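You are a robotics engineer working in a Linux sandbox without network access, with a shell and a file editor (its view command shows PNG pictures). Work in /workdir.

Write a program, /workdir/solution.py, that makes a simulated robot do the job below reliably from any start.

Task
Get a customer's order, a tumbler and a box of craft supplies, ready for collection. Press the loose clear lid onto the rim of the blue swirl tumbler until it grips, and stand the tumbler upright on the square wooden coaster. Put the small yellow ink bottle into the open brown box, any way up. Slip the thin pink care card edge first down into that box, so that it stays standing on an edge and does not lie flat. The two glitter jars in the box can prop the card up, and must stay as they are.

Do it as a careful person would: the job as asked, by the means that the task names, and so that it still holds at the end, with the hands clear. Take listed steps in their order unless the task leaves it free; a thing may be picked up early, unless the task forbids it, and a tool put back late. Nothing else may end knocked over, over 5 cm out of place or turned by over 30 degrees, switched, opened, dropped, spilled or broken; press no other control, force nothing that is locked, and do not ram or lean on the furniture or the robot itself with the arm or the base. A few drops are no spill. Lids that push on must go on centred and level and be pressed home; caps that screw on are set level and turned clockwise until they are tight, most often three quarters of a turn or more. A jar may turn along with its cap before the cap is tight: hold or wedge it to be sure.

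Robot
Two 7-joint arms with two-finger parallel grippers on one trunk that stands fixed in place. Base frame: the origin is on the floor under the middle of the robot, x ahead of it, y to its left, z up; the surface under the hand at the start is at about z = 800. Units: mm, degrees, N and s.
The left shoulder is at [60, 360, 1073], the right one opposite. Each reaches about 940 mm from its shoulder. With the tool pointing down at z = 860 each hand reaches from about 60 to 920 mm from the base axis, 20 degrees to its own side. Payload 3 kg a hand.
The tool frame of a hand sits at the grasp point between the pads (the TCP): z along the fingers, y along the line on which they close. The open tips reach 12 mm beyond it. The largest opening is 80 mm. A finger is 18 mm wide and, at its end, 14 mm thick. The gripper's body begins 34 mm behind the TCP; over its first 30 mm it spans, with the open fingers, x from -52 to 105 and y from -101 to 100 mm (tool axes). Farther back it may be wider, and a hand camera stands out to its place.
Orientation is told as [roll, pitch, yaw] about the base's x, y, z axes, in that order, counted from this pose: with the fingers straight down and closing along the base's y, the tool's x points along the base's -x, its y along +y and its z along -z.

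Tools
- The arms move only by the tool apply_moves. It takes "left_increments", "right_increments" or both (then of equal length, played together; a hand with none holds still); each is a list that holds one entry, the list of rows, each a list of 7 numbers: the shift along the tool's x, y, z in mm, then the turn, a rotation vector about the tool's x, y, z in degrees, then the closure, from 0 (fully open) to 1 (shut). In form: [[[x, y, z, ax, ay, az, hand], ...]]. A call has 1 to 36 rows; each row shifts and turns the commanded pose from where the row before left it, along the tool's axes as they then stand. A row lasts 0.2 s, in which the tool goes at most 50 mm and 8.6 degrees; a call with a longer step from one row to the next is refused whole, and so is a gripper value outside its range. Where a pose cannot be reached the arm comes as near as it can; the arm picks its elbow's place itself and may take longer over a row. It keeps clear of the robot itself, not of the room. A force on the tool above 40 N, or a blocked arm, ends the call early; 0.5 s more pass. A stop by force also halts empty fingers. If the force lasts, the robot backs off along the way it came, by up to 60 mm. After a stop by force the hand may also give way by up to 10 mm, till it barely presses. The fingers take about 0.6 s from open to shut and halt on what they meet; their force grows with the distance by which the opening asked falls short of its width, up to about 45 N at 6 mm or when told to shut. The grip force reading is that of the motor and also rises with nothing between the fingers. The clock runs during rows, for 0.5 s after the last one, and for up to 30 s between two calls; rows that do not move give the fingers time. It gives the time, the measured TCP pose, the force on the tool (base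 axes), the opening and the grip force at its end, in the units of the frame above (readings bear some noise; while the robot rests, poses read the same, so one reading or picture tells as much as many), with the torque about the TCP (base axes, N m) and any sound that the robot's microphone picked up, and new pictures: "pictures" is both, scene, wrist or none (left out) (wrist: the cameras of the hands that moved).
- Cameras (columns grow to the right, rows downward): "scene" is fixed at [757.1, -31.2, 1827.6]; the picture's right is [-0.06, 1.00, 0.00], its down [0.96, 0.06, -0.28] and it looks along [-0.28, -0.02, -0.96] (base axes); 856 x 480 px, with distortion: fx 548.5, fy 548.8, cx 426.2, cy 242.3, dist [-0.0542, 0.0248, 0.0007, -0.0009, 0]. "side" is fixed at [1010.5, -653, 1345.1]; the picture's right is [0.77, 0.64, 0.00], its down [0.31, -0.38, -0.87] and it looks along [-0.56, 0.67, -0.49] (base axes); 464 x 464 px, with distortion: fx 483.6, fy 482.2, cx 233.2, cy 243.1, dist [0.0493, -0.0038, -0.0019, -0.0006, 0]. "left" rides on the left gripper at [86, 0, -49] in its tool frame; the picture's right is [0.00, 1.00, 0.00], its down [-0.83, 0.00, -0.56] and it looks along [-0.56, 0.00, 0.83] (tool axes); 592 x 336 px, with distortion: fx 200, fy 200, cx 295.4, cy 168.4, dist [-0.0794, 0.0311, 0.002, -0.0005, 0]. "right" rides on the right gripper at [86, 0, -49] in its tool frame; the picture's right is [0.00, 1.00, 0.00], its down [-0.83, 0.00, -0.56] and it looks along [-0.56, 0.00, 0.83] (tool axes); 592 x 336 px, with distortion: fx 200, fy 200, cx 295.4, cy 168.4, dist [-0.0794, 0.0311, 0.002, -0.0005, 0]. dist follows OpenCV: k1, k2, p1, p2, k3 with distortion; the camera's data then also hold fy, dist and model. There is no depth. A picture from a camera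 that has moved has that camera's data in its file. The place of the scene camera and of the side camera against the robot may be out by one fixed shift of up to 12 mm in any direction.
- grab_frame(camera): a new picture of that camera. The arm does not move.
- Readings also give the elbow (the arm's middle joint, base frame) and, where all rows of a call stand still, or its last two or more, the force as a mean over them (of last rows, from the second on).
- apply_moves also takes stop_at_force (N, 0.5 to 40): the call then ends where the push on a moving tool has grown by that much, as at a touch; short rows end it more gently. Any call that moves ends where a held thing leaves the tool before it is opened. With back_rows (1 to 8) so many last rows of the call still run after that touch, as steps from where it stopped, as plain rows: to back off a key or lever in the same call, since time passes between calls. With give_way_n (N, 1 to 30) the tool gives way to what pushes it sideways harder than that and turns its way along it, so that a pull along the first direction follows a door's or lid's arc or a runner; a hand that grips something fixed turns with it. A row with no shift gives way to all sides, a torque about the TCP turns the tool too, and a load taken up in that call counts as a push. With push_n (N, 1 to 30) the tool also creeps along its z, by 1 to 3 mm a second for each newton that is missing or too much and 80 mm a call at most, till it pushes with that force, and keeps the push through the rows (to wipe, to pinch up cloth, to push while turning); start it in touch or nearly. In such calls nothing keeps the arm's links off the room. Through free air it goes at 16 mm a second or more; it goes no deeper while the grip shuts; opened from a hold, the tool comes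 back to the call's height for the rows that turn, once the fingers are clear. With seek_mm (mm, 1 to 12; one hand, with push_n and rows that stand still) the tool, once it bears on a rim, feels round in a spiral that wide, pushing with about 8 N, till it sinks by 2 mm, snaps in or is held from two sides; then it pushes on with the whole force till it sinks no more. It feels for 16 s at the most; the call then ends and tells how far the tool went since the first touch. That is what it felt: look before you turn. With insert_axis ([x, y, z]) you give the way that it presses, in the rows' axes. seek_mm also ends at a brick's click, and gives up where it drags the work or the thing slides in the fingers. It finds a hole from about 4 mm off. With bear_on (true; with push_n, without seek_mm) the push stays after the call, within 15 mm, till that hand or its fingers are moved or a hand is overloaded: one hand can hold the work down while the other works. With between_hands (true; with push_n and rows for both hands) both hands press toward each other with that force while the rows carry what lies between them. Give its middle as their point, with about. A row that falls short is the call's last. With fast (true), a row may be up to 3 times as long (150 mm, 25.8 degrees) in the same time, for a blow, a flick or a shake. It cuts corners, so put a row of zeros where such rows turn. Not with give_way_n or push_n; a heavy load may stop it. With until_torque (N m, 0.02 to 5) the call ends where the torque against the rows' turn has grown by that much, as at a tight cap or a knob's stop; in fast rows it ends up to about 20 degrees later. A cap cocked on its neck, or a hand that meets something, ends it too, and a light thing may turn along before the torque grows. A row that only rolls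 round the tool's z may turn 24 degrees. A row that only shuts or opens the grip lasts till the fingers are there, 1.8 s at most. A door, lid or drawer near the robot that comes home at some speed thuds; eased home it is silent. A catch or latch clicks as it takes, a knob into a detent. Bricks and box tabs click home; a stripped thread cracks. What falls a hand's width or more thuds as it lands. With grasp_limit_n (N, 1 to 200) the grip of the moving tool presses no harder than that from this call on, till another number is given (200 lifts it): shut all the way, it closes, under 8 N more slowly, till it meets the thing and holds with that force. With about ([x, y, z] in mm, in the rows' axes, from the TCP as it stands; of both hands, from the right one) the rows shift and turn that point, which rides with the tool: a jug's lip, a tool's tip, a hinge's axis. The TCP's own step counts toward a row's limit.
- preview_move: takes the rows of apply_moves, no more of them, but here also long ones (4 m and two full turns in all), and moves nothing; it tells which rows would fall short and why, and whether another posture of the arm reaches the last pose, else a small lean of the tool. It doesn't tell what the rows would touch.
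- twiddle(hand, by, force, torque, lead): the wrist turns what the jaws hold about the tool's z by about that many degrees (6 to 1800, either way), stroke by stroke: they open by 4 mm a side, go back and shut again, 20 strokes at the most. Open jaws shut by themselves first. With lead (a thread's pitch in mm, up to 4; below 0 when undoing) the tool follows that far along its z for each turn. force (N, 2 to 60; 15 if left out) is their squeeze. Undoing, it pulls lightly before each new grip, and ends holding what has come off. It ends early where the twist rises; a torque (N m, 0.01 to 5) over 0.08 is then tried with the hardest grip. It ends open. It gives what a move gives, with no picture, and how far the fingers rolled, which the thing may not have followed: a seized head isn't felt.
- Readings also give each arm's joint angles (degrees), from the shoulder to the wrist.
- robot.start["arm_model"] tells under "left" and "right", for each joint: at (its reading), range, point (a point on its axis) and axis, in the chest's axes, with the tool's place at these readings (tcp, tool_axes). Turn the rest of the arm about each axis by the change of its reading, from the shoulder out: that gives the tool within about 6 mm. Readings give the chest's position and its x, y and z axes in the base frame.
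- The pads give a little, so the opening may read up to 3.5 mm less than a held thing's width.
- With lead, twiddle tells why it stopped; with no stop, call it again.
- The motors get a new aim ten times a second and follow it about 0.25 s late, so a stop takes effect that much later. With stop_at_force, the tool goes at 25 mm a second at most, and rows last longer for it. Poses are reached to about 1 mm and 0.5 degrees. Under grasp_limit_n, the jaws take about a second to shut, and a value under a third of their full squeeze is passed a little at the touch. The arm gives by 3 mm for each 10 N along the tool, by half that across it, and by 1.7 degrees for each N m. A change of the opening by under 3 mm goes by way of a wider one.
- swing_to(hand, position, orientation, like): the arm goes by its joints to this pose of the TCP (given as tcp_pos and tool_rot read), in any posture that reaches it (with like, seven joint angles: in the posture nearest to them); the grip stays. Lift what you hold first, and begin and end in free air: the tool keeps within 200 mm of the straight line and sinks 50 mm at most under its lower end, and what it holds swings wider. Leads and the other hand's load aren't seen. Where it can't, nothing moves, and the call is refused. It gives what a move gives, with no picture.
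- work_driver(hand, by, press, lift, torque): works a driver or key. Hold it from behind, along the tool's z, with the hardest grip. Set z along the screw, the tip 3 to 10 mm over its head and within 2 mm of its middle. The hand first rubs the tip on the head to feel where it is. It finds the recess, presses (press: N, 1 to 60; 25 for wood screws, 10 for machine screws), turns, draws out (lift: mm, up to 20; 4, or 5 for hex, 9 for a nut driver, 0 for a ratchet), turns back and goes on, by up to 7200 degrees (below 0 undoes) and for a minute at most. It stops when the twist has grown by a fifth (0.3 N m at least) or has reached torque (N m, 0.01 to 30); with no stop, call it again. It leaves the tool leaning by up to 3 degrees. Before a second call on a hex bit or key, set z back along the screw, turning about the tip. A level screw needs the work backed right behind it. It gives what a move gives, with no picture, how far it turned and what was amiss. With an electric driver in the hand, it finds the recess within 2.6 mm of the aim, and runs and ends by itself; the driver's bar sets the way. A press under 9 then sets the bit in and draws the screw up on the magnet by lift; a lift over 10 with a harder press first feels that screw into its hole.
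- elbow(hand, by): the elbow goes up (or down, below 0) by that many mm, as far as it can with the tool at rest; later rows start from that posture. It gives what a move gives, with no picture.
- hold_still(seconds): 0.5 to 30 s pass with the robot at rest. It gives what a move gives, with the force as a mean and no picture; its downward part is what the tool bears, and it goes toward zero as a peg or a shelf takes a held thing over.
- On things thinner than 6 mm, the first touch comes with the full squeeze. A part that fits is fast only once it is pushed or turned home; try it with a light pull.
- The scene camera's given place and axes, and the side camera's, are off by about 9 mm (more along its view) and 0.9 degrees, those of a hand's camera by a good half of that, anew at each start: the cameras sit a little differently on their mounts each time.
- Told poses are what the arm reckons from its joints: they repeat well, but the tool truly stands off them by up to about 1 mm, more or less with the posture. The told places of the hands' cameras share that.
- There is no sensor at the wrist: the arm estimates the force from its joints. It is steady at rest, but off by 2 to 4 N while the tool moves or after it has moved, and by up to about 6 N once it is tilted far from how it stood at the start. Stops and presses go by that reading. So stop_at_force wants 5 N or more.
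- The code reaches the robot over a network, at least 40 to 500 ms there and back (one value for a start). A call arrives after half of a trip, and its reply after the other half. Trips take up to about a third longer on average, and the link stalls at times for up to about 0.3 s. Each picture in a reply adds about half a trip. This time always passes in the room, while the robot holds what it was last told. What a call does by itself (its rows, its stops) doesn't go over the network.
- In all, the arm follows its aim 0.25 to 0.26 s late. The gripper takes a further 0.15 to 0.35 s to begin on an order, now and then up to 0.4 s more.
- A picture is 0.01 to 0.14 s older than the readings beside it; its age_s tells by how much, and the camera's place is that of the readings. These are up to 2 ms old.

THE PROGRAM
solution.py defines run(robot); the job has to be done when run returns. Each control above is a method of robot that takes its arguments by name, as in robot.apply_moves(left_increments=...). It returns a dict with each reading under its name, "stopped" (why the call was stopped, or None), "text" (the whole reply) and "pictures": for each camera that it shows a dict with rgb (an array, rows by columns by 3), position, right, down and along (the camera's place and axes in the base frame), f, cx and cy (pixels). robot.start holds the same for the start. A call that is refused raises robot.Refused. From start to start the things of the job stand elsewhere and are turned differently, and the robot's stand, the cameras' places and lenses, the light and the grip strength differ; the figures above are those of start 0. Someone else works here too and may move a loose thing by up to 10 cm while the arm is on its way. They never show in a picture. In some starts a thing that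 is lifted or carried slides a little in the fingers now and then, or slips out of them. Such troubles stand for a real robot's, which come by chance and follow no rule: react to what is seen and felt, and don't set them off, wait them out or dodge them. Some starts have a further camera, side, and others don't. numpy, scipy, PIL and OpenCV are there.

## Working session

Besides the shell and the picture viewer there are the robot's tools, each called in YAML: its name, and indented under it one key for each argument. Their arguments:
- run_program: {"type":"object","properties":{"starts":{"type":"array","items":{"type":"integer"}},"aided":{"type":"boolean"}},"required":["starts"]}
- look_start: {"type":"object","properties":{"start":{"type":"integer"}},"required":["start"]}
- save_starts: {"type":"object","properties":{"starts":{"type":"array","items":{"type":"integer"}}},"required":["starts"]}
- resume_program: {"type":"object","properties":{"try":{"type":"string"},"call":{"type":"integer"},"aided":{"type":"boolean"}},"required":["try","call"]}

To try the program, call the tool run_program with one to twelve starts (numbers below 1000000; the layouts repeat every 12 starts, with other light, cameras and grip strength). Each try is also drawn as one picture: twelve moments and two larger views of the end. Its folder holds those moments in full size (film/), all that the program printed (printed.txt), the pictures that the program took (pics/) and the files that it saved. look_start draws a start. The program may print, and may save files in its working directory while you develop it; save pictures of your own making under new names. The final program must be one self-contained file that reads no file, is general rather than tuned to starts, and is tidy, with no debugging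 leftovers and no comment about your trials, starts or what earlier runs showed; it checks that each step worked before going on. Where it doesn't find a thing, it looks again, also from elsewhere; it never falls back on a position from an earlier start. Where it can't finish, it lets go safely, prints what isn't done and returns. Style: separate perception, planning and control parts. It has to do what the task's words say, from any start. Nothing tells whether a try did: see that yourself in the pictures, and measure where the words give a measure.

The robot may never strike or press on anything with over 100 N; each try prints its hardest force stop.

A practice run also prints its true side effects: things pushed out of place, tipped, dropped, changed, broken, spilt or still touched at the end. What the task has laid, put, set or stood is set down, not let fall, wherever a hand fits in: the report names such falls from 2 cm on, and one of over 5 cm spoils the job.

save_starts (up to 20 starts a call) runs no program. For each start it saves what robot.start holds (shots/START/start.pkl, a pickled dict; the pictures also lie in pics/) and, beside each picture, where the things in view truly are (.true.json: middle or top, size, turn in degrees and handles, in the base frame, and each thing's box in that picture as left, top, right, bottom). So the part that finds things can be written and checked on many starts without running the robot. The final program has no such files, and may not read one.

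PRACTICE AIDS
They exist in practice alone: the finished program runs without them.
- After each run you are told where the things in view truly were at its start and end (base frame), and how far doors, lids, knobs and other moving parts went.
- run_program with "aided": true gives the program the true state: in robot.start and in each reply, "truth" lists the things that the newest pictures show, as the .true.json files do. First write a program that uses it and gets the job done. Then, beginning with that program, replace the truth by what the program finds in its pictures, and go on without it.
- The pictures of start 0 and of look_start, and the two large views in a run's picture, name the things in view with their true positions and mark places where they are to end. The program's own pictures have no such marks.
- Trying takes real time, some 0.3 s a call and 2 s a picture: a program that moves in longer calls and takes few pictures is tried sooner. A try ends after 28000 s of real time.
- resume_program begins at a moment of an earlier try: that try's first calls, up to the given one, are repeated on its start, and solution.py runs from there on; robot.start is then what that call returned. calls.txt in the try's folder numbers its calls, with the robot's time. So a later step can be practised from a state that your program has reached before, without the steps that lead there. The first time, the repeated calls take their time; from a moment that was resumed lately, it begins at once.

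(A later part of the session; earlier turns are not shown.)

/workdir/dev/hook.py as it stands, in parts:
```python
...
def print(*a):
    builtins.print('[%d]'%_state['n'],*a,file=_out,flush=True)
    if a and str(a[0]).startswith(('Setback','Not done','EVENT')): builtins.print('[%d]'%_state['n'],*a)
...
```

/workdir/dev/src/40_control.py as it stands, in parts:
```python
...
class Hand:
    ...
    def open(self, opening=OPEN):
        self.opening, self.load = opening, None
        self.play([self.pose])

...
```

```bash
cd /workdir/dev; cat src/30_planning.py src/32_visits.py
```

```text
# ----------------------------------------------------------------------------------------------
# Planning
# ----------------------------------------------------------------------------------------------

def box_points(x, y, z, spacing=18.0):
    """Points on the surface of the box that spans the three ranges."""
    ticks = [np.linspace(a, b, int(np.ceil((b - a) / spacing)) + 1) for a, b in (x, y, z)]
    grid = np.stack(np.meshgrid(*ticks, indexing="ij"), -1)
    surface = np.ones(grid.shape[:3], bool)
    surface[1:-1, 1:-1, 1:-1] = False
    return grid[surface]


OPEN = 80.0  # the widest opening
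FINGERTIP = 12.3  # beyond the grasp point
GRIPPER_BODY = np.vstack([box_points((-22, 22), (-101, 101), (-64, -34)),
                          box_points((-32, 32), (-104, 104), (-100, -64)),
                          box_points((-52, -22), (-22, 22), (-80, -34)),
                          box_points((62, 108), (-24, 24), (-85, -34))])


class ArmModel:
    """Kinematics and rough shape of one arm."""

    def __init__(self, start, side):
        model, chest = start["arm_model"][side], np.array(start["chest position"])
        self.zero = np.array(model["at"])
        self.low, self.high = np.array(model["range"], float).T
        self.low[3] = 30.0  # the elbow is stretched out here
        self.points = np.array(model["point"]) + chest
        self.shoulder = self.points[0, :2]
        self.axes = np.array(model["axis"]) / np.linalg.norm(model["axis"], axis=1)[:, None]
        self.cross = np.array([np.cross(np.eye(3), axis) for axis in self.axes])
        self.tcp = np.array(model["tcp"]) + chest
        self.tool = np.array(model["tool_axes"]).T
        self.mirror = 1.0 if side == "right" else -1.0

    def forward(self, joints):
        """The tool's place and axes, and a point on each joint's axis and its direction."""
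        angles = np.radians(joints - self.zero)[:, None, None]
        turns = (np.eye(3) + np.sin(angles) * self.cross
                 + (1 - np.cos(angles)) * self.cross @ self.cross)
        rotation, shift, points, axes = np.eye(3), np.zeros(3), [], []
        for turn, point, axis in zip(turns, self.points, self.axes):
            points.append(rotation @ point + shift)
            axes.append(rotation @ axis)
            rotation = rotation @ turn
            shift = points[-1] - rotation @ point
        return rotation @ self.tcp + shift, rotation @ self.tool, np.array(points), np.array(axes)

    def solve(self, pose, joints, rounds=12):
        """The nearby joint angles that give the pose, or None."""
        wanted = tool_axes(pose)
        for _ in range(rounds):
            tcp, tool, points, axes = self.forward(joints)
            error = np.r_[(pose[:3] - tcp) / 300, Rotation.from_matrix(wanted @ tool.T).as_rotvec()]
            if np.linalg.norm(error) < 3e-3:
                return joints
            jacobian = np.vstack([np.cross(axes, tcp - points).T / 300, axes.T])
            change = jacobian.T @ np.linalg.solve(jacobian @ jacobian.T + 1e-3 * np.eye(6), error)
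            change = np.degrees(change)
            joints = joints + change * min(1.0, 20 / np.abs(change).max())
        return None

    def may_reach(self, pose):
        """A quick test that rules out poses that are plainly too far off."""
        axis = tool_axes(pose)[:, 2]
        offset = pose[:3] - 207 * axis - self.points[0]
        along = offset @ axis
        return np.hypot(along, np.sqrt(offset @ offset - along ** 2) - 88) < 712

    def has_slack(self, joints, margin=8.0):
        return joints is not None and min((joints - self.low).min(),
                                          (self.high - joints).min()) > margin

    def balls(self, joints):
        """Centres and radii of balls that cover the arm from the elbow to the gripper."""
        tcp, tool, points, axes = self.forward(joints)
        elbow, wrist = points[3], points[5]
        forearm, inward = axes[4] * self.mirror, axes[5] * self.mirror
        balls = [(tcp - tool[:, 2] * back, 52) for back in (135, 170, 207, 240)]
        balls += [(tcp - tool[:, 2] * 128 + tool[:, 1] * across, 34) for across in (-55, 55)]
        balls += [(wrist, 60), (wrist + inward * 70, 60), (elbow, 95)]
        balls += [(wrist - forearm * back + inward * out, radius)
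                  for back, out, radius in ((70, 90, 45), (140, 70, 55), (210, 20, 70),
                                            (290, 0, 70))]
        return np.array([b[0] for b in balls]), np.array([b[1] for b in balls], float)


@dataclass
class Block:
    """An upright obstacle: a rectangle, widened all round by radius, up to the height top."""
    xy: np.ndarray
    top: float
    half: tuple = (0.0, 0.0)
    radius: float = 0.0
    yaw: float = 0.0

    def gaps(self, points):
        beyond = np.abs((points[:, :2] - self.xy) @ turn_matrix(self.yaw)) - self.half
        side = (np.linalg.norm(np.maximum(beyond, 0), axis=1)
                + np.minimum(beyond.max(axis=1), 0) - self.radius)
        above = points[:, 2] - self.top
        return (np.hypot(np.maximum(side, 0), np.maximum(above, 0))
                + np.minimum(np.maximum(side, above), 0))


def least_gap(points, obstacles, radii=0.0):
    return min([np.inf] + [(obstacle.gaps(points) - radii).min() for obstacle in obstacles])


def gripper_gap(pose, obstacles):
    return least_gap(GRIPPER_BODY @ tool_axes(pose).T + pose[:3], obstacles)


def rehearse(model, joints, route, obstacles):
    """The least room that the arm has along the route; minus infinity if it cannot follow it."""
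    room = np.inf
    for start, goal in zip(route, route[1:]):
        for pose in between(start, goal, 60, 20):
            joints = model.solve(pose, joints)
            if not model.has_slack(joints):
                return -np.inf
            centres, radii = model.balls(joints)
            room = min(room, gripper_gap(pose, obstacles), least_gap(centres, obstacles, radii))
    return room


def route_over(start, goal, blocks, hang):
    """The way up, across and down for a hand whose load hangs down that far."""
    change = np.abs(goal - start)
    if np.hypot(*change[:2]) < 20 and change[3:].max() < 5:
        return [goal]
    line = lift(np.linspace(start[:2], goal[:2], 12), TABLE)
    height = hang + max([CLUTTER] + [b.top + 15 for b in blocks if b.gaps(line).min() < 140])
    return [at_height(start, max(height, start[2])), at_height(goal, max(height, goal[2])), goal]


def choose(options, blocks, wanted=20.0, last_hang=0.0):
    """Of the options (a hand and the poses that it is to visit), the first that leaves the wanted
    room all the way, or else the roomiest. On its last leg the hand has a load that hangs down
    by last_hang."""
    best, most = None, 4.0
    for hand, stops in options:
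        if min(gripper_gap(stop, blocks) for stop in stops) <= most:
            continue
        if not all(hand.model.may_reach(stop) for stop in stops):
            continue
        route = [hand.pose]
        for stop in stops:
            hang = max(hand.hang(), last_hang * (stop is stops[-1]))
            route += route_over(route[-1], stop, blocks, hang)
        room = rehearse(hand.model, hand.joints, route, blocks)
        if room >= wanted:
            return hand, stops
        if room > most + 1:
            best, most = (hand, stops), room
    if best is None:
        raise Setback("no way to reach the place was found")
    return best


def grip_pose(point, yaw, pitch=0.0, roll=0.0, ahead=0.0):
    """The pose at which the point lies on the tool's axis, that far ahead of the grasp point."""
    return backed(make_pose(point, point[2], yaw, pitch, roll), ahead)


def windings(yaw, period=360.0):
    """The yaws within the wrist's range that are the same as this one, the least wound first."""
    yaws = wrap(yaw, period) + period * np.arange(-15, 16)
    return sorted(yaws[np.abs(yaws) < 230], key=abs)


def stances(hands, *pitch_groups):
    """Hands, yaws and pitches with which to take hold of a round thing, the plainest first."""
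    return [(hand, yaw, pitch) for pitches in pitch_groups for hand in hands
            for pitch in pitches for yaw in windings(0.0, 15.0) if abs(yaw) <= 180]


# Joint angles that suit a hand that is parked, points down, lies on its side, or points ahead
PARKED_POSTURE = np.array([-4.0, -34, -7, 132, -4, 82, -10])
DOWN_POSTURE = np.array([15.0, 10, 5, 100, 0, 75, -60])
LEVEL_POSTURE = np.array([40.0, 40, 10, 145, -110, 100, 90])
AHEAD_POSTURE = np.array([25.0, -12, 6, 135, -117, 54, -48])


# Each of the following gives options for choose. Where a hand works on a thing, its first pose is
# the one from which it looks at it.

def vantages(hands, shape, place, turn=0.0, up=0.0):
    """Poses from which a hand's camera sees the thing well: a box across its long side, a wall
    from some way off, other things from above."""
    back, above = {WALL: (80, 55), RAISED_WALL: (80, 55), RIM: (0, 110)}.get(shape, (0, 160))
    yaws = np.add(place[2] + 90, [0, 15, -15]) if shape is BOX else [0, 30, -30, 60, -60]
    for pitch, hand, more, yaw in itertools.product((0, -20, -40), hands, (0, 90, 180), yaws):
        yaw = wrap(yaw, 180) + turn
        point = lift(place[:2] - back * heading(yaw), shape.top)
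        pose = grip_pose(point, yaw, pitch, ahead=above + up + more)
        if pose[2] > CLUTTER + hand.hang() - 20:
            yield hand, [pose]


def circuit_poses(hand, xy, yaw, z):
    """Poses over a thing, about that yaw and height, for measuring the camera's mount."""
    for up, back, turn in itertools.product((0, 50, 110), (0, 30, -30), (0, 20, -20)):
        yield hand, [make_pose(xy + back * heading(yaw + turn), z + up, yaw + turn)]


def lid_visits(hands, lid, rim):
    """Look, grasp the brim with the very fingertips, and bring the lid onto the rim."""
    onto_rim = lift(rim[:2] - lid[:2], RIM.top + BRIM - LID.top)
    for hand, yaw, pitch in stances(hands, (0,), (10, -10), (20, -20)):
        grasp = grip_pose(lift(lid[:2], LID.top - BRIM / 2), yaw, pitch, ahead=9.5)
        yield hand, [raised(grasp, 130), grasp, shifted(grasp, onto_rim)]


def lid_entry(seat, rim):
    """The poses that bring a lid home: it is tilted so that one side of its plug dips into the
    rim, pushed against the wall there, levelled, and centred."""
    yaw, pitch = seat[5], seat[4]
    brink = rim[:2] + heading(yaw) * RIM.radius
    toe = (lift(brink, RIM.top - PLUG) - seat[:3]) @ tool_axes(seat)
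    poses = []
    for ahead, height, tilt in ((-7, 20, 13), (-7, 7, 13), (-7, -3, 13), (5, -3, 13), (5.5, -4, 0),
                                (0, -5.5, 0)):
        pose = make_pose(brink + heading(yaw) * ahead, RIM.top + height, yaw, pitch + tilt)
        poses.append(shifted(pose, -tool_axes(pose) @ toe))
    return poses


def press_visits(hands, rim):
    """Touch the middle of the lid on the tumbler with shut fingers."""
    top = lift(rim[:2], RIM.top + BRIM)
    for hand, yaw, pitch in [(hands[0], hands[0].pose[5], 0)] + stances(hands, (0,), (15, -15)):
        yield hand, [grip_pose(top, yaw, pitch, ahead=FINGERTIP)]


def top_grasps(hands, wall, place, coaster):
    """Look, grasp the tumbler from above, just under its lid, and stand it on the coaster."""
    onto_coaster = lift(coaster[:2] - place[:2], COASTER.top - wall.low)
    for hand, yaw, pitch in stances(hands, (0,), (10, -10)):
        grasp = grip_pose(lift(place[:2], wall.top - (11 if pitch else 16)), yaw, pitch,
                          ahead=5 if pitch else 0)
        look = shifted(grasp, lift(-80 * heading(yaw), 70))
        yield hand, [look, grasp, shifted(grasp, onto_coaster)]


def side_grasps(hands, wall, place, coaster):
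    """The same with the hand pointing ahead, its camera on top, which reaches farther."""
    for hand, aside in itertools.product(hands, (40, 30, 50)):
        first, last = (bearing(hand.model.shoulder, xy) + (aside - 180) * hand.outward
                       for xy in (place, coaster))
        grasp = grip_pose(lift(place[:2], wall.top - 22), first, 90, ahead=6)
        stand = grip_pose(lift(coaster[:2], RAISED_WALL.top - 22), last, 90, ahead=6)
        yield hand, [raised(backed(grasp, 120), 15), grasp, stand]


def bottle_visits(hand, bottle, yaw):
    """Look, and grasp the bottle's cap, at that yaw if it can be."""
    for _, yaw, _ in [(hand, yaw, 0)] + stances([hand], (0,)):
        grasp = make_pose(bottle, CAP.top - 6, yaw)
        yield hand, [raised(grasp, 100), grasp]


def berth_visits(hands, box):
    """Stand the bottle in an end of the box, the fingers closing across the box."""
    ends = [box[:2] + heading(box[2]) * side * (BOX.half[0] - 30) for side in (-1, 1)]
    for hand in hands:
        for end in sorted(ends, key=lambda xy: distance(xy, hand.model.shoulder)):
            for yaw in windings(box[2], 180):
                yield hand, [make_pose(end, CAP.top - 6 + BOX_FLOOR - TABLE, yaw)]


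OVERHUNG = 25.0  # how far inside the table's edge the card's middle lies when it is taken
INSIDE = 75.0  # and when it is turned
PINCH_DEPTH = 14.0


def pinch_route(hand, card):
    """The way by which a hand on its side comes to pinch the end of an overhanging card."""
    pinch = grip_pose(lift(card[:2], TABLE + 1), card[2] - 90 * hand.outward,
                      roll=90 * hand.outward, ahead=CARD.half[0] - PINCH_DEPTH)
    return [raised(backed(pinch, 50), 150), backed(pinch, 50), pinch]


def plan_pinch(hands, card, edge, blocks):
    """The hand that is to take the card, and the card's place at the table's edge for that."""
    table = Block(edge.point + heading(edge.inward) * 1000, TABLE, (1000, 2000), yaw=edge.inward)
    abreast = edge.at_depth(card[:2], OVERHUNG)
    asides = sorted(range(-240, 241, 30), key=abs)
    for hand, aside, slant in itertools.product(hands, asides, (20, 28, 12)):
        place = np.r_[abreast + heading(edge.inward + 90) * aside,
                      edge.inward + slant * hand.outward]
        route = pinch_route(hand, place)
        if not 100 < place[1] * hand.outward < 320 or gripper_gap(route[-1], [table]) < 8:
            continue
        joints = hand.model.solve(route[0], LEVEL_POSTURE, rounds=40)
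        if hand.model.has_slack(joints, 12) and rehearse(hand.model, joints, route, blocks) > 25:
            return hand, place
    raise Setback("there is no room at the table's edge to take the card")


def next_slide(card, goal, edge):
    """Where to slide the card next on its way to the goal, and whether it is to turn on the way;
    None once it is there. It is only turned while it lies wholly on the table, near the edge."""
    askew = abs(wrap(goal[2] - card[2], 180))
    astray = abs((goal - card)[:2] @ heading(edge.inward + 90))
    depth = edge.depth(card[:2])
    if askew < 8:
        return None if astray < 15 and abs(depth - OVERHUNG) < 3 else (goal, False)
    return np.r_[edge.at_depth(goal[:2], INSIDE), goal[2]], -13 < depth - INSIDE < 20


def slide_visits(hand, card, goal, turning, edge):
    """Look, set both fingertips on the card, and slide it: spread along it, so that it turns with
    them, or close together across it. Near the edge they bear on the half that has the table
    under it."""
    turn = 1.08 * wrap(goal[2] - card[2], 180) * turning  # the card lags a little
    inward = heading(edge.inward + wrap(card[2] - edge.inward, 180))
    near_edge = min(edge.depth(goal[:2]), edge.depth(card[:2])) < 50
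    offset = inward * (25 if near_edge else 0)
    yaws = windings(card[2] + 90, 180) if turning else windings(card[2], 180) + windings(card[2], 15)
    for yaw in yaws:
        start = make_pose(card[:2] + offset, CARD.top + FINGERTIP, yaw)
        yield hand, [raised(start, 110), start, make_pose(goal[:2] + offset, start[2], yaw + turn)]


def slot_visits(hand, box, jars, bottle, corners):
    """Slip the card down between the jars and a long wall, on the side away from the bottle and
    leaning a little, till its lowest corner is just over the floor."""
    middle = box[:2] + heading(box[2]) * ((np.mean(jars, axis=0) - box[:2]) @ heading(box[2]))
    sides = sorted((heading(box[2] + turn) for turn in (90, -90)), key=lambda side: side[0])
    sides.sort(key=lambda side: distance(bottle, middle + 35 * side) < 65)
    lowest = corners[np.argmax(corners[:, 2])]
    foot = [lowest[0] - CARD.half[1] * np.sign(lowest[0] - corners[:, 0].mean()), 0, lowest[2]]
    for side, lean, yaw in itertools.product(sides, (6.0, -6.0), windings(box[2], 180)):
        roll = lean * np.sign(side @ heading(yaw + 90))
        slot = make_pose(middle + side * (34.5 + 0.75 * lean), BOX_FLOOR + 12, yaw, roll=roll)
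        slot = shifted(slot, -tool_axes(slot) @ foot)
        yield hand, [backed(slot, 105), slot]
```

```bash
cd /workdir/dev; cat src/40_control.py src/50_bench.py
```

```text
# ----------------------------------------------------------------------------------------------
# Control
# ----------------------------------------------------------------------------------------------

@dataclass
class Load:
    """A thing in a hand."""
    name: str
    grasp: np.ndarray  # the pose in which it was taken
    corners: np.ndarray  # in the tool's axes


class Hand:
    """One arm with its gripper and camera, and their newest readings."""

    def __init__(self, robot, side):
        self.robot, self.side = robot, side
        self.outward = 1.0 if side == "left" else -1.0
        self.model = ArmModel(robot.start, side)
        self.mount = None  # of the camera, once measured
        self.opening = OPEN  # as last asked for
        self.load = None
        self.sounds = ""
        self.read(robot.start, 0.0)

    def read(self, reply, near_yaw):
        self.pose = read_pose(reply[self.side + "_tcp_pos"], reply[self.side + "_tool_rot"],
                              near_yaw)
        self.joints = np.array(reply[self.side + "_joint angles"])
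        self.width = reply[self.side + "_width"]
        self.force = np.array(reply[self.side + "_force"])
        self.sounds += str(reply.get("heard") or "")
        self.stopped = reply["stopped"]
        if self.load and ("left the tool" in str(self.stopped) or not self.holds(self.load.name)):
            name, self.load = self.load.name, None
            raise Setback(f"the {name} has slipped out of the {self.side} hand")

    def holds(self, name):
        least, most = GRIP_WIDTHS[name]
        return least <= self.width <= most

    def hang(self):
        """How far the hand, with its load, reaches down from the grasp point."""
        if not self.load:
            return 50.0
        return max(-(self.load.corners @ tool_axes(self.pose)[2]).min(), 25.0)

    def upright(self):
        return np.hypot(*self.pose[3:5]) < 45

    def play(self, poses, **options):
        """One call through the poses."""
        rows = []
        for start, goal in zip([self.pose] + poses, poses):
            axes = tool_axes(start)
            turn = Rotation.from_matrix(axes.T @ tool_axes(goal)).as_rotvec(degrees=True)
            rows.append(np.r_[axes.T @ (goal - start)[:3], turn, 1 - self.opening / OPEN].tolist())
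        reply = self.robot.apply_moves(**{self.side + "_increments": [rows]}, **options)
        self.read(reply, (self.pose[5] + poses[-1][5]) / 2)

    def follow(self, route, step=40.0, turn=7.0, **options):
        """Moves through the route's poses. Tells whether nothing stopped it."""
        poses = []
        for goal in route:
            poses += between(poses[-1] if poses else self.pose, goal, step, turn)
        for i in range(0, len(poses), 30):
            self.play(poses[i:i + 30], **options)
            if self.stopped:
                return False
        return True

    def move(self, *route, step=40.0, **options):
        """Moves through free air."""
        if not self.follow(route, step, **options):
            raise Setback(f"the {self.side} hand has met something")
        if distance(self.pose[:3], route[-1][:3]) > 12:
            raise Setback(f"the {self.side} hand did not get where it should")

    def settle(self, pose, within=1.0):
        """Moves to a pose close by and trims what is left over."""
        self.move(pose, step=15)
        for _ in range(3):
            left = pose - self.pose
            if np.hypot(*left[:2]) > within or np.abs(left[3:]).max() > 0.4:
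                self.play([self.pose + 0.7 * left])

    def lower(self, by, force=6.0, step=3.0):
        """Goes straight down until it meets something. Tells whether it did."""
        return not self.follow([raised(self.pose, -by)], step, stop_at_force=force)

    def rise(self, by, step=20.0):
        self.move(raised(self.pose, by), step=step)

    def swing(self, pose, like):
        """Goes to the pose by the joints, into the posture nearest to like."""
        angles = attitude(pose).as_euler("xyz", degrees=True)
        try:
            reply = self.robot.swing_to(hand=self.side, position=pose[:3].tolist(),
                                        orientation=angles.tolist(), like=like.tolist())
        except self.robot.Refused as refusal:
            raise Setback(f"the {self.side} arm cannot swing round: {refusal}") from refusal
        self.read(reply, pose[5])
        if self.stopped:
            raise Setback(f"the {self.side} hand has met something")

    def open(self, opening=OPEN):
        self.opening, self.load = opening, None
        self.play([self.pose])

    def take(self, name, corners, force=200.0):
        """Shuts the fingers on the thing with these corners."""
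        self.opening = 0.0
        self.play([self.pose], grasp_limit_n=force)
        self.play([self.pose] * 2)
        if not self.holds(name):
            raise Setback(f"the {self.side} hand did not get hold of the {name}")
        self.load = Load(name, self.pose, (corners - self.pose[:3]) @ tool_axes(self.pose))

    def picture(self):
        """A picture taken once the hand has come to rest."""
        self.play([self.pose])
        return self.robot.grab_frame(camera=self.side)["pictures"][self.side]

    def view(self, picture=None):
        """What the hand's camera sees, but for the hand itself and its load."""
        view = View(picture or self.picture(), self.mount)
        self.hide_fingers(view)
        if self.load:
            self.hide(view, self.load.corners)
        return view

    def hide(self, view, points):
        view.hide(points @ tool_axes(self.pose).T + self.pose[:3])

    def hide_fingers(self, view):
        inner, slack = self.width / 2, 7.0 if self.mount is None else 2.5
        self.hide(view, box_points((-30, 24), (-100, 100), (-40, -33), 200))
        tip = box_points((-9 - slack, 9 + slack), (inner - slack, inner + 15 + slack),
                         (-6, 12 + slack), 50)
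        root = box_points((-12, 12 + slack), (inner - slack, inner + 28 + slack), (-34, -30), 50)
        for sign in (-1, 1):
            self.hide(view, np.vstack([tip, root]) * [1, sign, 1])


class Bench:
    """The two hands and what is known of the table: finds things, and gets hands to them."""

    def __init__(self, robot):
        self.robot = robot
        self.hands = [Hand(robot, "right"), Hand(robot, "left")]
        self.busy = self.hands[0]  # the hand that was last sent out
        self.places = {}  # by the thing's name, where it last stood on the table
        self.tumbler = RIM  # the shape by which it shows at present
        self.jars = []
        self.mistaken = []  # names and spots at which a closer look found nothing
        self.survey_views = []

    def standing(self):
        """The places of the things that are not in a hand."""
        held = [hand.load.name for hand in self.hands if hand.load]
        return {name: place for name, place in self.places.items() if name not in held}

    def blocks(self, *but):
        """The things on the table as obstacles, but for those named."""
        forms = {"tumbler": dict(top=self.tumbler.top + BRIM, radius=WALL.radius),
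                 "box": dict(top=JAR.top, half=BOX.half),
                 "coaster": dict(top=COASTER.top, half=COASTER.half),
                 "bottle": dict(top=BOTTLE_TOP, radius=15.0)}
        return [Block(place[:2], yaw=place[2], **forms[name])
                for name, place in self.standing().items() if name in forms and name not in but]

    def nearest_hands(self, place):
        return sorted(self.hands, key=lambda hand: distance(hand.model.shoulder, place[:2]))

    # Getting about

    def other(self, hand):
        return self.hands[hand is self.hands[0]]

    def park(self, hand):
        """Takes the arm out of the way, and into its usual posture."""
        rest = make_pose((420, 450 * hand.outward), TABLE + 400, 0)
        if not hand.upright():
            hand.follow([at_height(hand.pose, TABLE + 400)])
        elif distance(hand.pose, rest) > 20:
            hand.follow([at_height(hand.pose, max(hand.pose[2], RAISED_WALL.top + 65))])
            hand.move(rest)
        if np.abs(hand.joints - PARKED_POSTURE).max() > 20:
            hand.swing(rest, PARKED_POSTURE)

    def travel(self, hand, pose):
        self.park(self.other(hand))
        self.busy = hand
        if not hand.load:
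            hand.opening = OPEN
        hand.move(*route_over(hand.pose, pose, self.blocks(), hand.hang()))

    # Finding things

    def survey(self):
        """Looks over the table with the arms out of the way."""
        for hand in self.hands:
            self.park(hand)
        scene = self.robot.grab_frame(camera="scene")["pictures"]["scene"]
        self.survey_views = [hand.view() for hand in self.hands] + [View(scene)]

    def outlooks(self):
        """Further views of the table, one by one."""
        for xy, yaw in (((430, 150), 0), ((430, -200), 0), ((600, 380), -60), ((600, -420), 60),
                        ((660, 100), -140), ((660, -220), 140)):
            hand = self.nearest_hands(xy)[0]
            self.travel(hand, make_pose(xy, TABLE + 300, yaw))
            yield hand.view()

    def pick_out(self, shape, views, least):
        """Notes the place on which the views agree, if there is one. A place at which a closer
        look has found nothing counts for less."""
        def weight(entry):
            votes, sighting = entry
            misses = sum(name == shape.name and distance(xy, sighting.place[:2]) < 40
                         for name, xy in self.mistaken)
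            return votes / (1 + 2 * misses)

        best = max(agreed(views, shape), key=weight, default=None)
        if best and weight(best) >= least:
            self.note(shape, best[1])
        return shape.name in self.places

    def note(self, shape, sighting):
        self.places[shape.name] = sighting.place
        if sighting.jars:
            self.jars = sighting.jars

    def find(self, shape):
        """The thing's place; it is searched for if it is not known."""
        if shape.name not in self.places:
            self.survey()
            views, outlooks = list(self.survey_views), self.outlooks()
            while not self.pick_out(shape, views, 0.8):
                view = next(outlooks, None)
                if view is not None:
                    views.append(view)
                elif self.pick_out(shape, views, 0.3):
                    break
                else:
                    raise Setback(f"the {shape.name} is nowhere to be seen")
        return self.places[shape.name]

    def sight(self, view, shape):
        """The thing in a close view, looked for round its last place; None if it does not show."""
        tumbler = self.standing().get("tumbler")
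        if shape.name != "tumbler" and tumbler is not None:
            view.hide(WALL.corners(tumbler, RAISED_WALL.top, 2))
        return sighting_near(view, shape, self.places[shape.name])

    def track(self, hand, shape):
        """Takes the thing's place from the hand's camera. Tells by how much it has changed; None
        if it does not show."""
        last, sighting = self.places[shape.name], self.sight(hand.view(), shape)
        if sighting is None:
            return None
        self.note(shape, sighting)
        return sighting.place - last

    def forget(self, shape):
        self.mistaken.append((shape.name, self.places.pop(shape.name)[:2]))
        raise Setback(f"the {shape.name} is not where it was thought to be")

    def inspect(self, shape):
        """Measures the thing's place with an empty hand, from up to three sides."""
        place = self.find(shape)
        for turn, up in ((0, 0), (45, 100), (-45, 100)):
            options = vantages(self.nearest_hands(place), shape, place, turn, up)
            hand, (pose,) = choose(options, self.blocks())
            self.travel(hand, pose)
            if self.track(hand, shape) is not None:
                return self.places[shape.name]
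        return self.forget(shape)

    def calibrate(self, hand, shape):
        """Measures how the hand's camera sits, from pictures of one thing taken all round."""
        pictures, seen = [], []
        low = max(shape.top + 43, TABLE + 160)
        for yaw, z in ((0, low + 100), (-45, low), (60, low), (165, low)):
            options = circuit_poses(hand, self.find(shape)[:2], -hand.outward * yaw, z)
            self.travel(hand, choose(options, self.blocks())[1][0])
            pictures.append(hand.picture())
            seen.append(self.sight(hand.view(pictures[-1]), shape) or self.forget(shape))
            self.note(shape, seen[-1])
        mount, place, miss = solve_mount(shape, pictures, seen)
        if miss < 1.5:
            seen = [fit(View(picture, mount), shape, place, (3, 2)) for picture in pictures]
            mount, place, miss = solve_mount(shape, pictures, seen)
        if not miss < 1.0:
            raise Setback(f"the pictures of the {shape.name} do not agree")
        hand.mount, self.places[shape.name] = mount, place

    def replan(self, plan):
        """What plan gives; if it finds no way from where the arms are, from where they park."""
        try:
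            return plan()
        except Setback:
            if any(hand.load or not hand.upright() for hand in self.hands):
                raise
        for hand in self.hands:
            self.park(hand)
        return plan()

    def approach(self, shape, plan):
        """Brings a hand to the first of the poses that plan gives, and looks. If the thing is
        elsewhere by then, it plans anew. Gives the hand and the poses, set right by the look."""
        for _ in range(4):
            hand, stops = self.replan(plan)
            self.travel(hand, stops[0])
            change = self.track(hand, shape)
            if change is None:
                raise Setback(f"the {shape.name} does not show where it stood")
            if np.hypot(*change[:2]) < 8 and abs(change[2]) < 3:
                return hand, [stops[0], shifted(stops[1], change[:2]), *stops[2:]]
        raise Setback(f"the {shape.name} does not keep still")

    def refit(self, view, shape, place):
        return fit(view, shape, place, (4, 3, 2))

    def confirm(self, hand, shape, place=None, within=4.0):
        """A last look from close by, to see that the thing has not been moved."""
        place = self.places[shape.name] if place is None else place
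        sighting = self.refit(hand.view(), shape, place)
        if sighting.shown > 0.15 and (sighting.borne_out < 0.3
                                      or distance(sighting.place[:2], place[:2]) > within):
            raise Setback(f"the {shape.name} has been moved")
```

```bash
cd /workdir/dev; cat src/60_job.py; cat hook.py build.sh exp.sh
```

```text
# ----------------------------------------------------------------------------------------------
# The job
# ----------------------------------------------------------------------------------------------

class Job(Bench):
    """The steps of the job. Each raises Setback unless it has seen or felt that it worked."""

    def __init__(self, robot):
        super().__init__(robot)
        self.packed_bottle = np.zeros(2)
        self.edge = None
        self.upset = False  # whether a step was broken off

    def attempt(self, step, tries=5):
        """Tries a step, clearing up after each setback. Tells whether it worked."""
        for _ in range(tries):
            try:
                if self.upset:
                    self.clear_up()
                step()
                return True
            except Setback as setback:
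                print(f"Setback: {setback}.")
                self.upset = True
        return False

    def clear_up(self):
        """Sets down what is held where it was taken from, and draws the hand clear."""
        hand = self.busy
        if hand.load and hand.load.name == "card":
            self.lay_card_back(hand)
        elif hand.load:
            self.travel(hand, raised(hand.load.grasp, 25))
            hand.lower(32, force=5)
        hand.open(min(hand.width + 20, OPEN))
        hand.follow([backed(hand.pose, 60)], step=15)
        if not hand.upright():
            self.park(hand)
        self.upset = False

    def look_round(self):
        """Finds the things roughly, and measures the mounts of the hands' cameras."""
        self.survey()
        for shape in (RIM, LID, COASTER, BOX, CAP, CARD):
            self.pick_out(shape, self.survey_views, 0.8)
        for hand in self.hands:
            targets = sorted((RIM, CARD, COASTER), key=lambda shape: distance(
                self.find(shape)[:2], (550, 250 * hand.outward)))
            for shape in targets:
                if hand.mount is None:
                    self.attempt(lambda: self.calibrate(hand, shape), tries=1)
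            if hand.mount is None:
                raise Setback(f"the mount of the {hand.side} camera could not be measured")

    def finish(self):
        for hand in self.hands:
            self.park(hand)

    # The lid

    def take_lid(self):
        def plan():
            lid, rim = self.places["lid"], self.places["tumbler"]
            return choose(lid_visits(self.nearest_hands(rim), lid, rim), self.blocks(), wanted=12)

        def plan_rim():
            hand, (_, _, seat) = plan()
            return hand, [raised(seat, 45), seat]

        for shape in (BOX, LID):
            self.inspect(shape)
        self.inspect(RIM)
        self.approach(RIM, plan_rim)
        hand, (_, grasp, _) = self.approach(LID, plan)
        hand.settle(raised(grasp, 45))
        self.confirm(hand, LID)
        hand.settle(raised(grasp, 18), within=0.4)
        if hand.lower(hand.pose[2] - grasp[2], force=8):
            raise Setback("the fingers came down on the lid")
        hand.settle(grasp, within=0.4)
        hand.take("lid", LID.corners(self.places["lid"], LID.top, 1) + [0, 0, 1])
        hand.rise(20, step=10)
        return hand

    def lay_lid(self):
        hand = self.take_lid()
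        grasp, rim = hand.load.grasp, self.places["tumbler"]
        middle = (lift(self.places["lid"][:2], LID.top) - grasp[:3]) @ tool_axes(grasp) * [1, 0, 1]
        seat = make_pose(rim, RIM.top + BRIM, grasp[5], grasp[4])
        over, near, *way = lid_entry(shifted(seat, -tool_axes(seat) @ middle), rim)
        self.travel(hand, over)
        self.confirm(hand, RIM)
        hand.sounds = ""
        for _ in range(3):
            hand.settle(near, within=0.7)
            hand.follow(way, step=1.5, turn=1.3, stop_at_force=7)
            print("seat", hand.pose - way[-1])
            if hand.pose[2] - way[-1][2] < 2.0 and abs(hand.pose[4] - way[-1][4]) < 1.5:
                break
            hand.rise(14, step=4)
        else:
            raise Setback("the lid does not go into the rim")
        hand.settle(way[-1], within=0.7)
        if not hand.lower(6, force=5, step=1):
            raise Setback("the tumbler is not under the lid")
        print("seated", hand.pose - way[-1], hand.sounds)
        hand.open()
        self.tumbler = WALL
        del self.places["lid"]
        hand.rise(40)

    def press_lid(self):
        if self.tumbler is RIM:
            raise Setback("the lid is not on the tumbler")
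        rim = self.find(WALL)
        hands = sorted(self.hands, key=lambda hand: hand is not self.busy)
        hand, (touch,) = choose(press_visits(hands, rim), self.blocks())
        self.travel(hand, raised(touch, 25))
        hand.open(0.0)
        hand.settle(raised(touch, 12))
        if not hand.lower(20, step=2):
            self.inspect(WALL)
            raise Setback("the fingers did not meet the lid")
        print("press height", hand.pose[2] - touch[2], hand.sounds)
        if hand.pose[2] - touch[2] > 3.0:
            raise Setback("the lid stands proud of the rim")
        for deeper in (7, 3, 3):  # the arm gives, so the force grows with the depth
            hand.follow([raised(hand.pose, -deeper)] * 3, step=2)
            print("pressed", hand.pose[2] - touch[2], hand.force, hand.sounds)
            if "snap" in hand.sounds:
                break
        hand.follow([raised(hand.pose, 45)], step=10)
        if "snap" not in hand.sounds:
            raise Setback("the lid has not snapped home")

    # The tumbler

    def way_to_coaster_is_free(self):
        tumbler, coaster = self.places["tumbler"], self.places["coaster"]
        if distance(tumbler[:2], coaster[:2]) > 300:
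            return False
        middle = (tumbler + coaster) / 2
        options = vantages(self.nearest_hands(middle), COASTER, middle, up=160)
        hand, (pose,) = choose(options, self.blocks())
        self.travel(hand, pose)
        view = hand.view()
        view.hide(WALL.corners(tumbler, self.tumbler.top + BRIM, 5))
        view.hide(COASTER.corners(coaster, COASTER.top, 5))
        free = way_is_bare(view, tumbler, coaster, WALL.radius + 25)
        print("way free", free)
        return free

    def take_tumbler(self):
        """Gives the hand, and the pose in which it would stand the tumbler on the coaster."""
        def plan():
            options = grasps(hands, wall, self.places["tumbler"], self.places["coaster"])
            return choose(options, self.blocks("tumbler"), wanted=15, last_hang=205)

        wall, hands, grasps = self.tumbler, self.nearest_hands(self.places["coaster"]), top_grasps
        try:
            self.replan(plan)
        except Setback:
            hands, grasps = hands[:1], side_grasps
            out = hands[0].outward
            self.swing_out(hands[0], make_pose((600, 150 * out), TABLE + 400, -165 * out, 90),
                           AHEAD_POSTURE)
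        hand, (_, grasp, stand) = self.approach(wall, plan)
        hand.settle(backed(grasp, 42 if hand.upright() else 65))
        hand.move(grasp, step=4, stop_at_force=6)
        hand.take("tumbler", WALL.corners(self.places["tumbler"], wall.top + BRIM, 1))
        self.tumbler = WALL
        return hand, stand

    def stand_tumbler(self):
        self.inspect(COASTER)
        self.inspect(self.tumbler)
        low = self.way_to_coaster_is_free()
        hand, stand = self.take_tumbler()
        over = raised(stand, 18)
        hand.move(at_height(hand.pose, over[2]), step=7)
        if low:
            hand.move(over, step=25)
        else:
            self.travel(hand, over)
        self.confirm(hand, COASTER)
        met = hand.lower(24, force=5)
        print("stand height", hand.pose[2] - stand[2])
        if not met:
            raise Setback("the tumbler did not come to stand on the coaster")
        hand.open()
        self.places["tumbler"], self.tumbler = np.r_[self.places["coaster"][:2], 0], RAISED_WALL
        hand.move(backed(hand.pose, 75 if hand.upright() else 120), step=15)
        if hand.upright():
            hand.move(shifted(hand.pose, -80 * heading(stand[5])))
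        change = self.track(hand, RAISED_WALL)
        print("tumbler off the coaster's middle", change)
        if change is None or np.hypot(*change[:2]) > 12:
            raise Setback("the tumbler does not stand in the middle of the coaster")
        self.park(hand)

    # The bottle

    def plan_berth(self, hands):
        return choose(berth_visits(hands, self.places["box"]), self.blocks(), wanted=7)

    def pack_bottle(self):
        def plan():
            bottle = self.places["bottle"]
            hand, (berth,) = self.plan_berth(self.nearest_hands(bottle))
            return choose(bottle_visits(hand, bottle, berth[5]), self.blocks("bottle"))

        self.inspect(BOX)
        self.inspect(CAP)
        hand, (_, grasp) = self.approach(CAP, plan)
        hand.open(50.0)
        hand.settle(raised(grasp, 48))
        self.confirm(hand, CAP)
        if hand.lower(hand.pose[2] - grasp[2], force=8):
            raise Setback("the fingers came down on the bottle")
        hand.take("bottle", CAP.corners(self.places["bottle"], BOTTLE_TOP, 5), force=25)
        hand.rise(20, step=10)
        _, (berth,) = self.plan_berth([hand])
        self.travel(hand, raised(berth, 116))
        self.confirm(hand, BOX, within=5)
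        hand.settle(raised(berth, 25))
        met = hand.lower(30, force=5)
        print("bottle height", hand.pose[2] - berth[2])
        if not met:
            raise Setback("the bottle did not come to stand in the box")
        hand.open(38.0)
        del self.places["bottle"]
        self.packed_bottle = berth[:2]
        hand.rise(110)

    # The card

    def measure_edge(self):
        """Finds the table's edge, and measures it abreast of the card."""
        rough = find_table_edge(self.survey_views, Edge(np.array([400.0, 0.0]), 0.0), 130, 12, 900)
        if rough is not None:
            card = self.places["card"]
            over = rough.at_depth(card[:2], 95)
            hand, (pose,) = choose(((hand, [make_pose(over, TABLE + z, rough.inward, 25)])
                                    for hand in self.nearest_hands(card) for z in (160, 280)),
                                   self.blocks())
            self.travel(hand, pose)
            guess = Edge(rough.at_depth(card[:2], 0), rough.inward)
            self.edge = find_table_edge([hand.view()], guess, 30, 4, 400)
            print("edge", self.edge)
        if self.edge is None:
            self.survey()
            raise Setback("the table's edge does not show")

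    def slide_card(self, hand, goal, turning):
        def plan():
            options = slide_visits(hand, self.places["card"], goal, turning, self.edge)
            return choose(options, self.blocks(), wanted=15)

        _, (_, start, end) = self.approach(CARD, plan)
        hand.open(OPEN if turning else 30.0)
        hand.settle(raised(start, 12))
        self.confirm(hand, CARD)
        if not hand.lower(20, step=2):
            raise Setback("the fingers did not meet the card")
        hand.follow([raised(hand.pose, -3.5)], step=2)
        hand.follow([at_height(end, hand.pose[2])], step=10, turn=4)
        self.places["card"] = self.places["card"] + (hand.pose - start)[[0, 1, 5]]
        hand.rise(10, step=5)
        hand.rise(100)
        if self.track(hand, CARD) is None:
            raise Setback("the card did not slide along with the fingers")
        print("card at", self.places["card"], "goal", goal, turning)

    def offer_card(self):
        """Slides the card to where it juts out over the table's edge."""
        card = self.inspect(CARD)
        if self.edge is None:
            self.measure_edge()
        hand, goal = plan_pinch(self.nearest_hands(card), card, self.edge, self.blocks())
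        for _ in range(8):
            card = self.places["card"]
            slide = next_slide(card, goal, self.edge)
            if slide is None:
                return hand, np.r_[card[:2], goal[2] + wrap(card[2] - goal[2], 180)]
            self.slide_card(hand, *slide)
        raise Setback("the card will not slide to the table's edge")

    def swing_out(self, hand, pose, posture):
        """Brings the hand over the pose, pointing down, and swings it into that pose."""
        self.travel(hand, make_pose(pose, max(pose[2], TABLE + 250), np.clip(pose[5], -90, 90)))
        hand.swing(pose, posture)

    def turn_card_upright(self, hand):
        """Brings the pinched card in over the table, and up, and points it down."""
        ahead = tool_axes(hand.pose)[:2, 2]
        start = hand.pose
        hand.move(raised(start, 40), step=10)
        hand.move(shifted(start, lift(40 * ahead, 50)), shifted(start, lift(40 * ahead, 130)),
                  shifted(start, lift(70 * ahead, 200)))
        upright = make_pose(start[:2] + 100 * ahead, TABLE + 240, -90 * hand.outward)
        like = hand.model.solve(upright, DOWN_POSTURE, rounds=40)
        hand.swing(upright, DOWN_POSTURE if like is None else like)

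    def lay_card_back(self, hand):
        pinch = hand.load.grasp
        if hand.upright():
            self.swing_out(hand, raised(backed(pinch, -40), 190), LEVEL_POSTURE)
        hand.move(at_height(pinch, hand.pose[2]), raised(pinch, 20), step=20)
        hand.move(raised(pinch, 4), step=4)

    def take_card(self):
        hand, card = self.offer_card()
        high, near, pinch = pinch_route(hand, card)
        self.swing_out(hand, high, LEVEL_POSTURE)
        hand.opening = 30.0
        hand.move(near, step=25)
        hand.settle(near)
        hand.move(pinch, step=5, stop_at_force=8)
        hand.take("card", CARD.corners(card, CARD.top + 4, 0) - [0, 0, 2])
        self.turn_card_upright(hand)
        return hand

    def pack_card(self):
        def plan():
            options = slot_visits(hand, self.places["box"], self.jars, self.packed_bottle, corners)
            return choose(options, self.blocks())[1]

        self.inspect(BOX)
        hand = self.take_card()
        corners = hand.load.corners
        self.travel(hand, plan()[0])
        self.confirm(hand, BOX, within=5)
        view = self.other(hand).view()
        hand.hide_fingers(view)
        hand.hide(view, GRIPPER_BODY)
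        self.refit(view, CARD, np.zeros(3))
        seen = held_card(view, hand.pose, corners)
        corners = corners if seen is None else seen
        entry, slot = plan()
        hand.settle(entry)
        hand.move(slot, step=10)
        hand.open(40.0)
        del self.places["card"]
        hand.move(backed(slot, 100), step=15)
        self.inspect(BOX)


def run(robot):
    job = Job(robot)
    steps = {"laying the lid on the tumbler": job.lay_lid,
             "pressing the lid home": job.press_lid,
             "standing the tumbler on the coaster": job.stand_tumbler,
             "putting the ink bottle into the box": job.pack_bottle,
             "slipping the card into the box": job.pack_card}
    ready = job.attempt(job.look_round)
    for name, step in steps.items():
        if not (ready and job.attempt(step)):
            print(f"Not done: {name}.")
    if not job.attempt(job.finish):
        print("Not done: drawing the hands clear.")


# ---- development hook ----
import pickle, traceback, builtins
np.set_printoptions(precision=1, suppress=True, linewidth=200)
_NAMES={'blue swirl tumbler':'tumbler','tumbler lid':'lid','wooden coaster':'coaster','yellow ink bottle':'bottle','packing box':'box','care card':'card'}
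_out=open('trace.txt','w'); _true={}; _state={'n':0}; _views=[]
def print(*a):
    builtins.print('[%d]'%_state['n'],*a,file=_out,flush=True)
    if a and str(a[0]).startswith(('Setback','Not done','EVENT')): builtins.print('[%d]'%_state['n'],*a)
class _Spy:
    def __init__(s,robot): s._r=robot; s.start=robot.start; s.Refused=robot.Refused; s.last=robot.start; s.see(robot.start,'start'); s.rel={}
    def see(s,r,name):
        if 'left_tcp_pos' in r: s.last=r
        for t in r.get('truth',[]):
            if t['name'] in _NAMES and 'centre' in t:
                k=_NAMES[t['name']]; now=np.array([*t['centre'],t['yaw'],t['tilt']],float); old=_true.get(k); _true[k]=now
                if old is not None and (distance(old[:3],now[:3])>1.5 or abs(wrap(old[3]-now[3]))>2 or abs(old[4]-now[4])>1):
                    rel=''
                    for side in ('left','right'):
                        p=np.r_[s.last[side+'_tcp_pos'],s.last[side+'_tool_rot']]
                        if distance(p[:3],now[:3])<130: rel+=f" in {side} {(now[:3]-p[:3])@tool_axes(p)} w {s.last[side+'_width']}"
                    print('      true',k,now,rel)
                    if distance(old[:2],now[:2])>25 and abs(old[2]-now[2])<2 and all(distance(s.last[side+'_tcp_pos'],now[:3])>40 and s.last[side+'_width']>75 or s.last[side+'_tcp_pos'][2]>now[2]+20 and s.last[side+'_width']>25 and k!='tumbler' for side in ('left','right')): print('EVENT moved',k,old,now,rel)
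        if r.get('stopped') or r.get('heard'): print('      ',name,'stopped:',r.get('stopped'),'heard:',r.get('heard'))
        if r.get('heard') not in (None,'snap') or 'leaves' in str(r.get('stopped')) or 'left the' in str(r.get('stopped')): print('EVENT',r.get('heard'),r.get('stopped'))
        if 'out of reach' in r.get('text',''): print('EVENT out of reach')
    def __getattr__(s,name):
        f=getattr(s._r,name)
        def call(**kw):
            r=f(**kw); _state['n']+=1; s.see(r,name)
            if 'seek_mm' in kw: print([l for l in r['text'].split('\n') if not l.startswith(('left','right','chest','time'))])
            return r
        return call
_sight=Bench.sight
def _sight2(self,view,shape,*a,**k):
    last=self.places[shape.name].copy(); r=_sight(self,view,shape,*a,**k); t=_true.get(shape.name)
    print('   see',shape.name,None if r is None else (r.place, 'q %.2f'%r.quality,'err',None if t is None else r.place[:2]-t[:2]))
    p=dict(view.camera.picture); p['png']=cv2.imencode('.png',p.pop('rgb'))[1]
    _views.append(dict(n=_state['n'],shape=shape.name,pic=p,last=last,true=dict(_true),clear=cv2.imencode('.png',view.clear)[1],position=view.camera.position,axes=view.camera.axes))
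    return r
Bench.sight=_sight2
_refit=Bench.refit
def _refit2(self,view,shape,place):
    last=place.copy(); r=_refit(self,view,shape,place); t=_true.get(shape.name)
    print('   refit',shape.name,r.place-last, 'q %.2f shown %.2f borne %.2f'%(r.quality,r.shown,r.borne_out),'err',None if t is None else r.place[:2]-t[:2])
    p=dict(view.camera.picture); p['png']=cv2.imencode('.png',p.pop('rgb'))[1]
    _views.append(dict(n=_state['n'],shape=shape.name,refit=True,pic=p,last=last,true=dict(_true),clear=cv2.imencode('.png',view.clear)[1],position=view.camera.position,axes=view.camera.axes))
    return r
Bench.refit=_refit2
_travel=Bench.travel
def _travel2(self,hand,pose,*a,**k):
    _travel(self,hand,pose,*a,**k); print('   at',hand.side,hand.pose,hand.joints.round())
Bench.travel=_travel2
_run=run
def run(robot):
    try: _run(_Spy(robot))
    finally:
        print('END',{k:v for k,v in _true.items()}); pickle.dump(_views,open('views.pkl','wb'))
#!/bin/bash
cd /workdir; cat dev/src/*.py > solution.py; [ "$1" = final ] || cat dev/hook.py >> solution.py; python -m py_compile solution.py && wc -l solution.py; rm -rf __pycache__
#!/bin/bash
cd /workdir; cat dev/src/*.py $1 dev/hook.py > solution.py; python -m py_compile solution.py; rm -rf __pycache__
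```

```bash
cd /workdir; ls runs | tail -12; ls shots/0 shots/0/pics 2>/dev/null; python - <<'E'
import json,glob
f=glob.glob('shots/0/**/*scene*.true.json',recursive=True)[0]
d=json.load(open(f))
for t in (d if isinstance(d,list) else d.get('things',d)): print(t)
E
for s in 41 51 52; do echo == $s; grep -n "way free" runs/025_start$s/trace.txt | head -1; done
```

```text
023_start38
023_start41
023_start44
024_start0
025_start25
025_start36
025_start38
025_start41
025_start48
025_start50
025_start51
025_start52
shots/0:
pics
start.pkl

shots/0/pics:
000_left.json
000_left.png
000_left.true.json
000_right.json
000_right.png
000_right.true.json
000_scene.json
000_scene.png
000_scene.true.json
000_side.json
000_side.png
000_side.true.json
{'name': 'blue swirl tumbler', 'centre': [591.0, -220.0, 908.0], 'size': [74.0, 74.0, 217.0], 'yaw': 148.0, 'tilt': 0, 'foot_top_z': [800.0, 1017.0], 'box': [287, 267, 355, 334]}
{'name': 'wooden coaster', 'centre': [719.0, -238.0, 806.0], 'size': [100.0, 100.0, 12.0], 'yaw': -3.0, 'tilt': 0, 'foot_top_z': [800.0, 812.0], 'box': [285, 353, 349, 415]}
{'name': 'yellow ink bottle', 'centre': [670.0, 240.0, 843.0], 'size': [29.0, 29.0, 86.0], 'yaw': 0.0, 'tilt': 0, 'foot_top_z': [800.0, 886.0], 'box': [574, 363, 593, 381]}
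{'name': 'packing box', 'centre': [750.0, 0.0, 844.0], 'size': [250.0, 100.0, 88.0], 'yaw': -90.0, 'tilt': 0, 'foot_top_z': [800.0, 888.0], 'box': [371, 375, 527, 448]}
{'name': 'care card', 'centre': [620.0, -3.0, 801.0], 'size': [127.0, 76.0, 2.0], 'yaw': -179.0, 'tilt': 0, 'foot_top_z': [800.0, 802.0], 'box': [428, 303, 472, 374]}
{'name': 'gift carton', 'top': [750.0, 0.0, 804.0], 'size': [244.0, 94.0], 'yaw': -90.0}
{'name': 'ink bottle cap', 'centre': [670.0, 240.0, 873.0], 'size': [22.0, 21.0, 34.0], 'yaw': 0.0, 'tilt': 0, 'foot_top_z': [856.0, 890.0], 'box': [584, 364, 599, 378]}
{'name': 'lid', 'centre': [750.0, 45.0, 887.0], 'size': [38.0, 38.0, 13.0], 'yaw': -90.0, 'tilt': 0, 'foot_top_z': [880.0, 893.0], 'box': [465, 401, 490, 425]}
{'name': 'lid', 'centre': [750.0, -45.0, 887.0], 'size': [38.0, 38.0, 13.0], 'yaw': -90.0, 'tilt': 0, 'foot_top_z': [880.0, 893.0], 'box': [410, 396, 435, 421]}
{'name': 'glitter jar', 'centre': [750.0, 45.0, 847.0], 'size': [44.0, 44.0, 86.0], 'yaw': -90.0, 'tilt': 0, 'foot_top_z': [804.0, 890.0], 'box': [461, 399, 485, 426]}
{'name': 'glitter jar', 'centre': [750.0, -45.0, 847.0], 'size': [44.0, 44.0, 86.0], 'yaw': -90.0, 'tilt': 0, 'foot_top_z': [804.0, 890.0], 'box': [409, 396, 436, 423]}
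{'name': 'turner switch', 'centre': [950.0, 304.0, 941.0], 'handles': [[958.0, 304.0, 946.0]], 'moves': 'turns', 'axis': [0.0, 1.0, 0.0], 'pivot': [950.0, 304.0, 938.0], 'now': -12.0, 'shut_open': [-12.0, 12.0]}
{'name': 'tumbler lid', 'centre': [590.0, -100.0, 807.0], 'size': [75.0, 73.0, 15.0], 'yaw': -90.0, 'tilt': 0, 'foot_top_z': [800.0, 815.0], 'box': [378, 297, 419, 338]}
{'name': 'drive socket', 'centre': [950.0, 253.0, 896.0], 'moves': 'turns', 'axis': [0.0, -1.0, 0.0], 'pivot': [950.0, 255.0, 896.0], 'now': 0.0, 'shut_open': [0.0, 360.0]}
{'name': 'turner arm', 'centre': [950.0, 95.0, 896.0], 'size': [65.0, 65.0, 334.0], 'yaw': 90.0, 'tilt': 90, 'foot_top_z': [863.0, 929.0]}
== 41
46:[90] way free True
== 51
48:[89] way free True
== 52
46:[89] way free True
```

```bash
cd /workdir; for s in 41 51; do echo == $s; awk '/way free/{f=1} f{print} /tumbler off/{if(f) exit}' runs/025_start$s/trace.txt | grep -v "true lid" | cut -c1-170; done
```

```text
== 41
[90] way free True
[91]    at right [ 541.6 -149.8 1070.1   -0.2    0.1    0. ] [ -9.  -4.  32. 123.   2.  61.  22.]
[93]    see tumbler (array([ 621.5, -149.3,    0. ]), 'q 0.78', 'err', array([1.5, 0.7]))
[98]       true tumbler [ 618. -155.  920.  -90.    3.]  in right [  3.9  -5.2 110. ] w 74.3
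[99]       true tumbler [ 585. -289.  921.  -91.    2.]  in right [  3.7  -4.8 111.1] w 74.3
[101]    refit coaster [-0.5 -0.5 -0.2] q 0.70 shown 0.58 borne 0.84 err [-1.  -0.8]
[102]        apply_moves stopped: stopped in row 2 (right hand): the force on the tool changed by as much as was asked; the commanded pose now lies on the row's line, as 
[102] stand height 20.299999999999955
[104]       true tumbler [ 584. -296.  920.  -91.    0.] 
[107]    see tumbler (array([ 586.5, -296.1,   -0. ]), 'q 0.78', 'err', array([ 2.5, -0.1]))
[107] tumbler off the coaster's middle [ -2.  -10.8  -0. ]
== 51
[89] way free True
[90]    at right [ 466.3 -285.5 1070.3   -0.1    0.    -0.1] [  7. -23.   3. 143.   1.  60.   9.]
[92]    see tumbler (array([ 546.5, -285.6,    0. ]), 'q 0.69', 'err', array([0.5, 0.4]))
[97]       true tumbler [ 546. -286.  940.   21.    0.]  in right [-0.  -1.6 91.2] w 72.8
[98]       true tumbler [ 634. -451.  939.   20.    1.]  in right [-0.1 -1.4 91.6] w 72.8
[100]    refit coaster [ 0.4 -0.4  0. ] q 1.00 shown 0.60 borne 1.00 err [ 0.3 -0.6]
[101]       true tumbler [ 634. -451.  921.   20.    1.]  in right [-0.1 -1.3 91.3] w 72.8
[101]        apply_moves stopped: stopped in row 8 (right hand): the force on the tool changed by as much as was asked; the commanded pose now lies on the row's line, as 
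[101] stand height 0.2999999999999545
[102]       true tumbler [ 634. -453.  920.   20.    0.]  in right [-0.1 -3.3 92.5] w 80.1
[103]       true tumbler [ 634. -472.  921.   22.    0.] 
[104]       true tumbler [ 635. -473.  920.   22.    0.] 
[106]    see tumbler (array([ 635.3, -472.2,    0. ]), 'q 0.64', 'err', array([0.3, 0.8]))
[106] tumbler off the coaster's middle [  1.4 -22.9   0. ]
```

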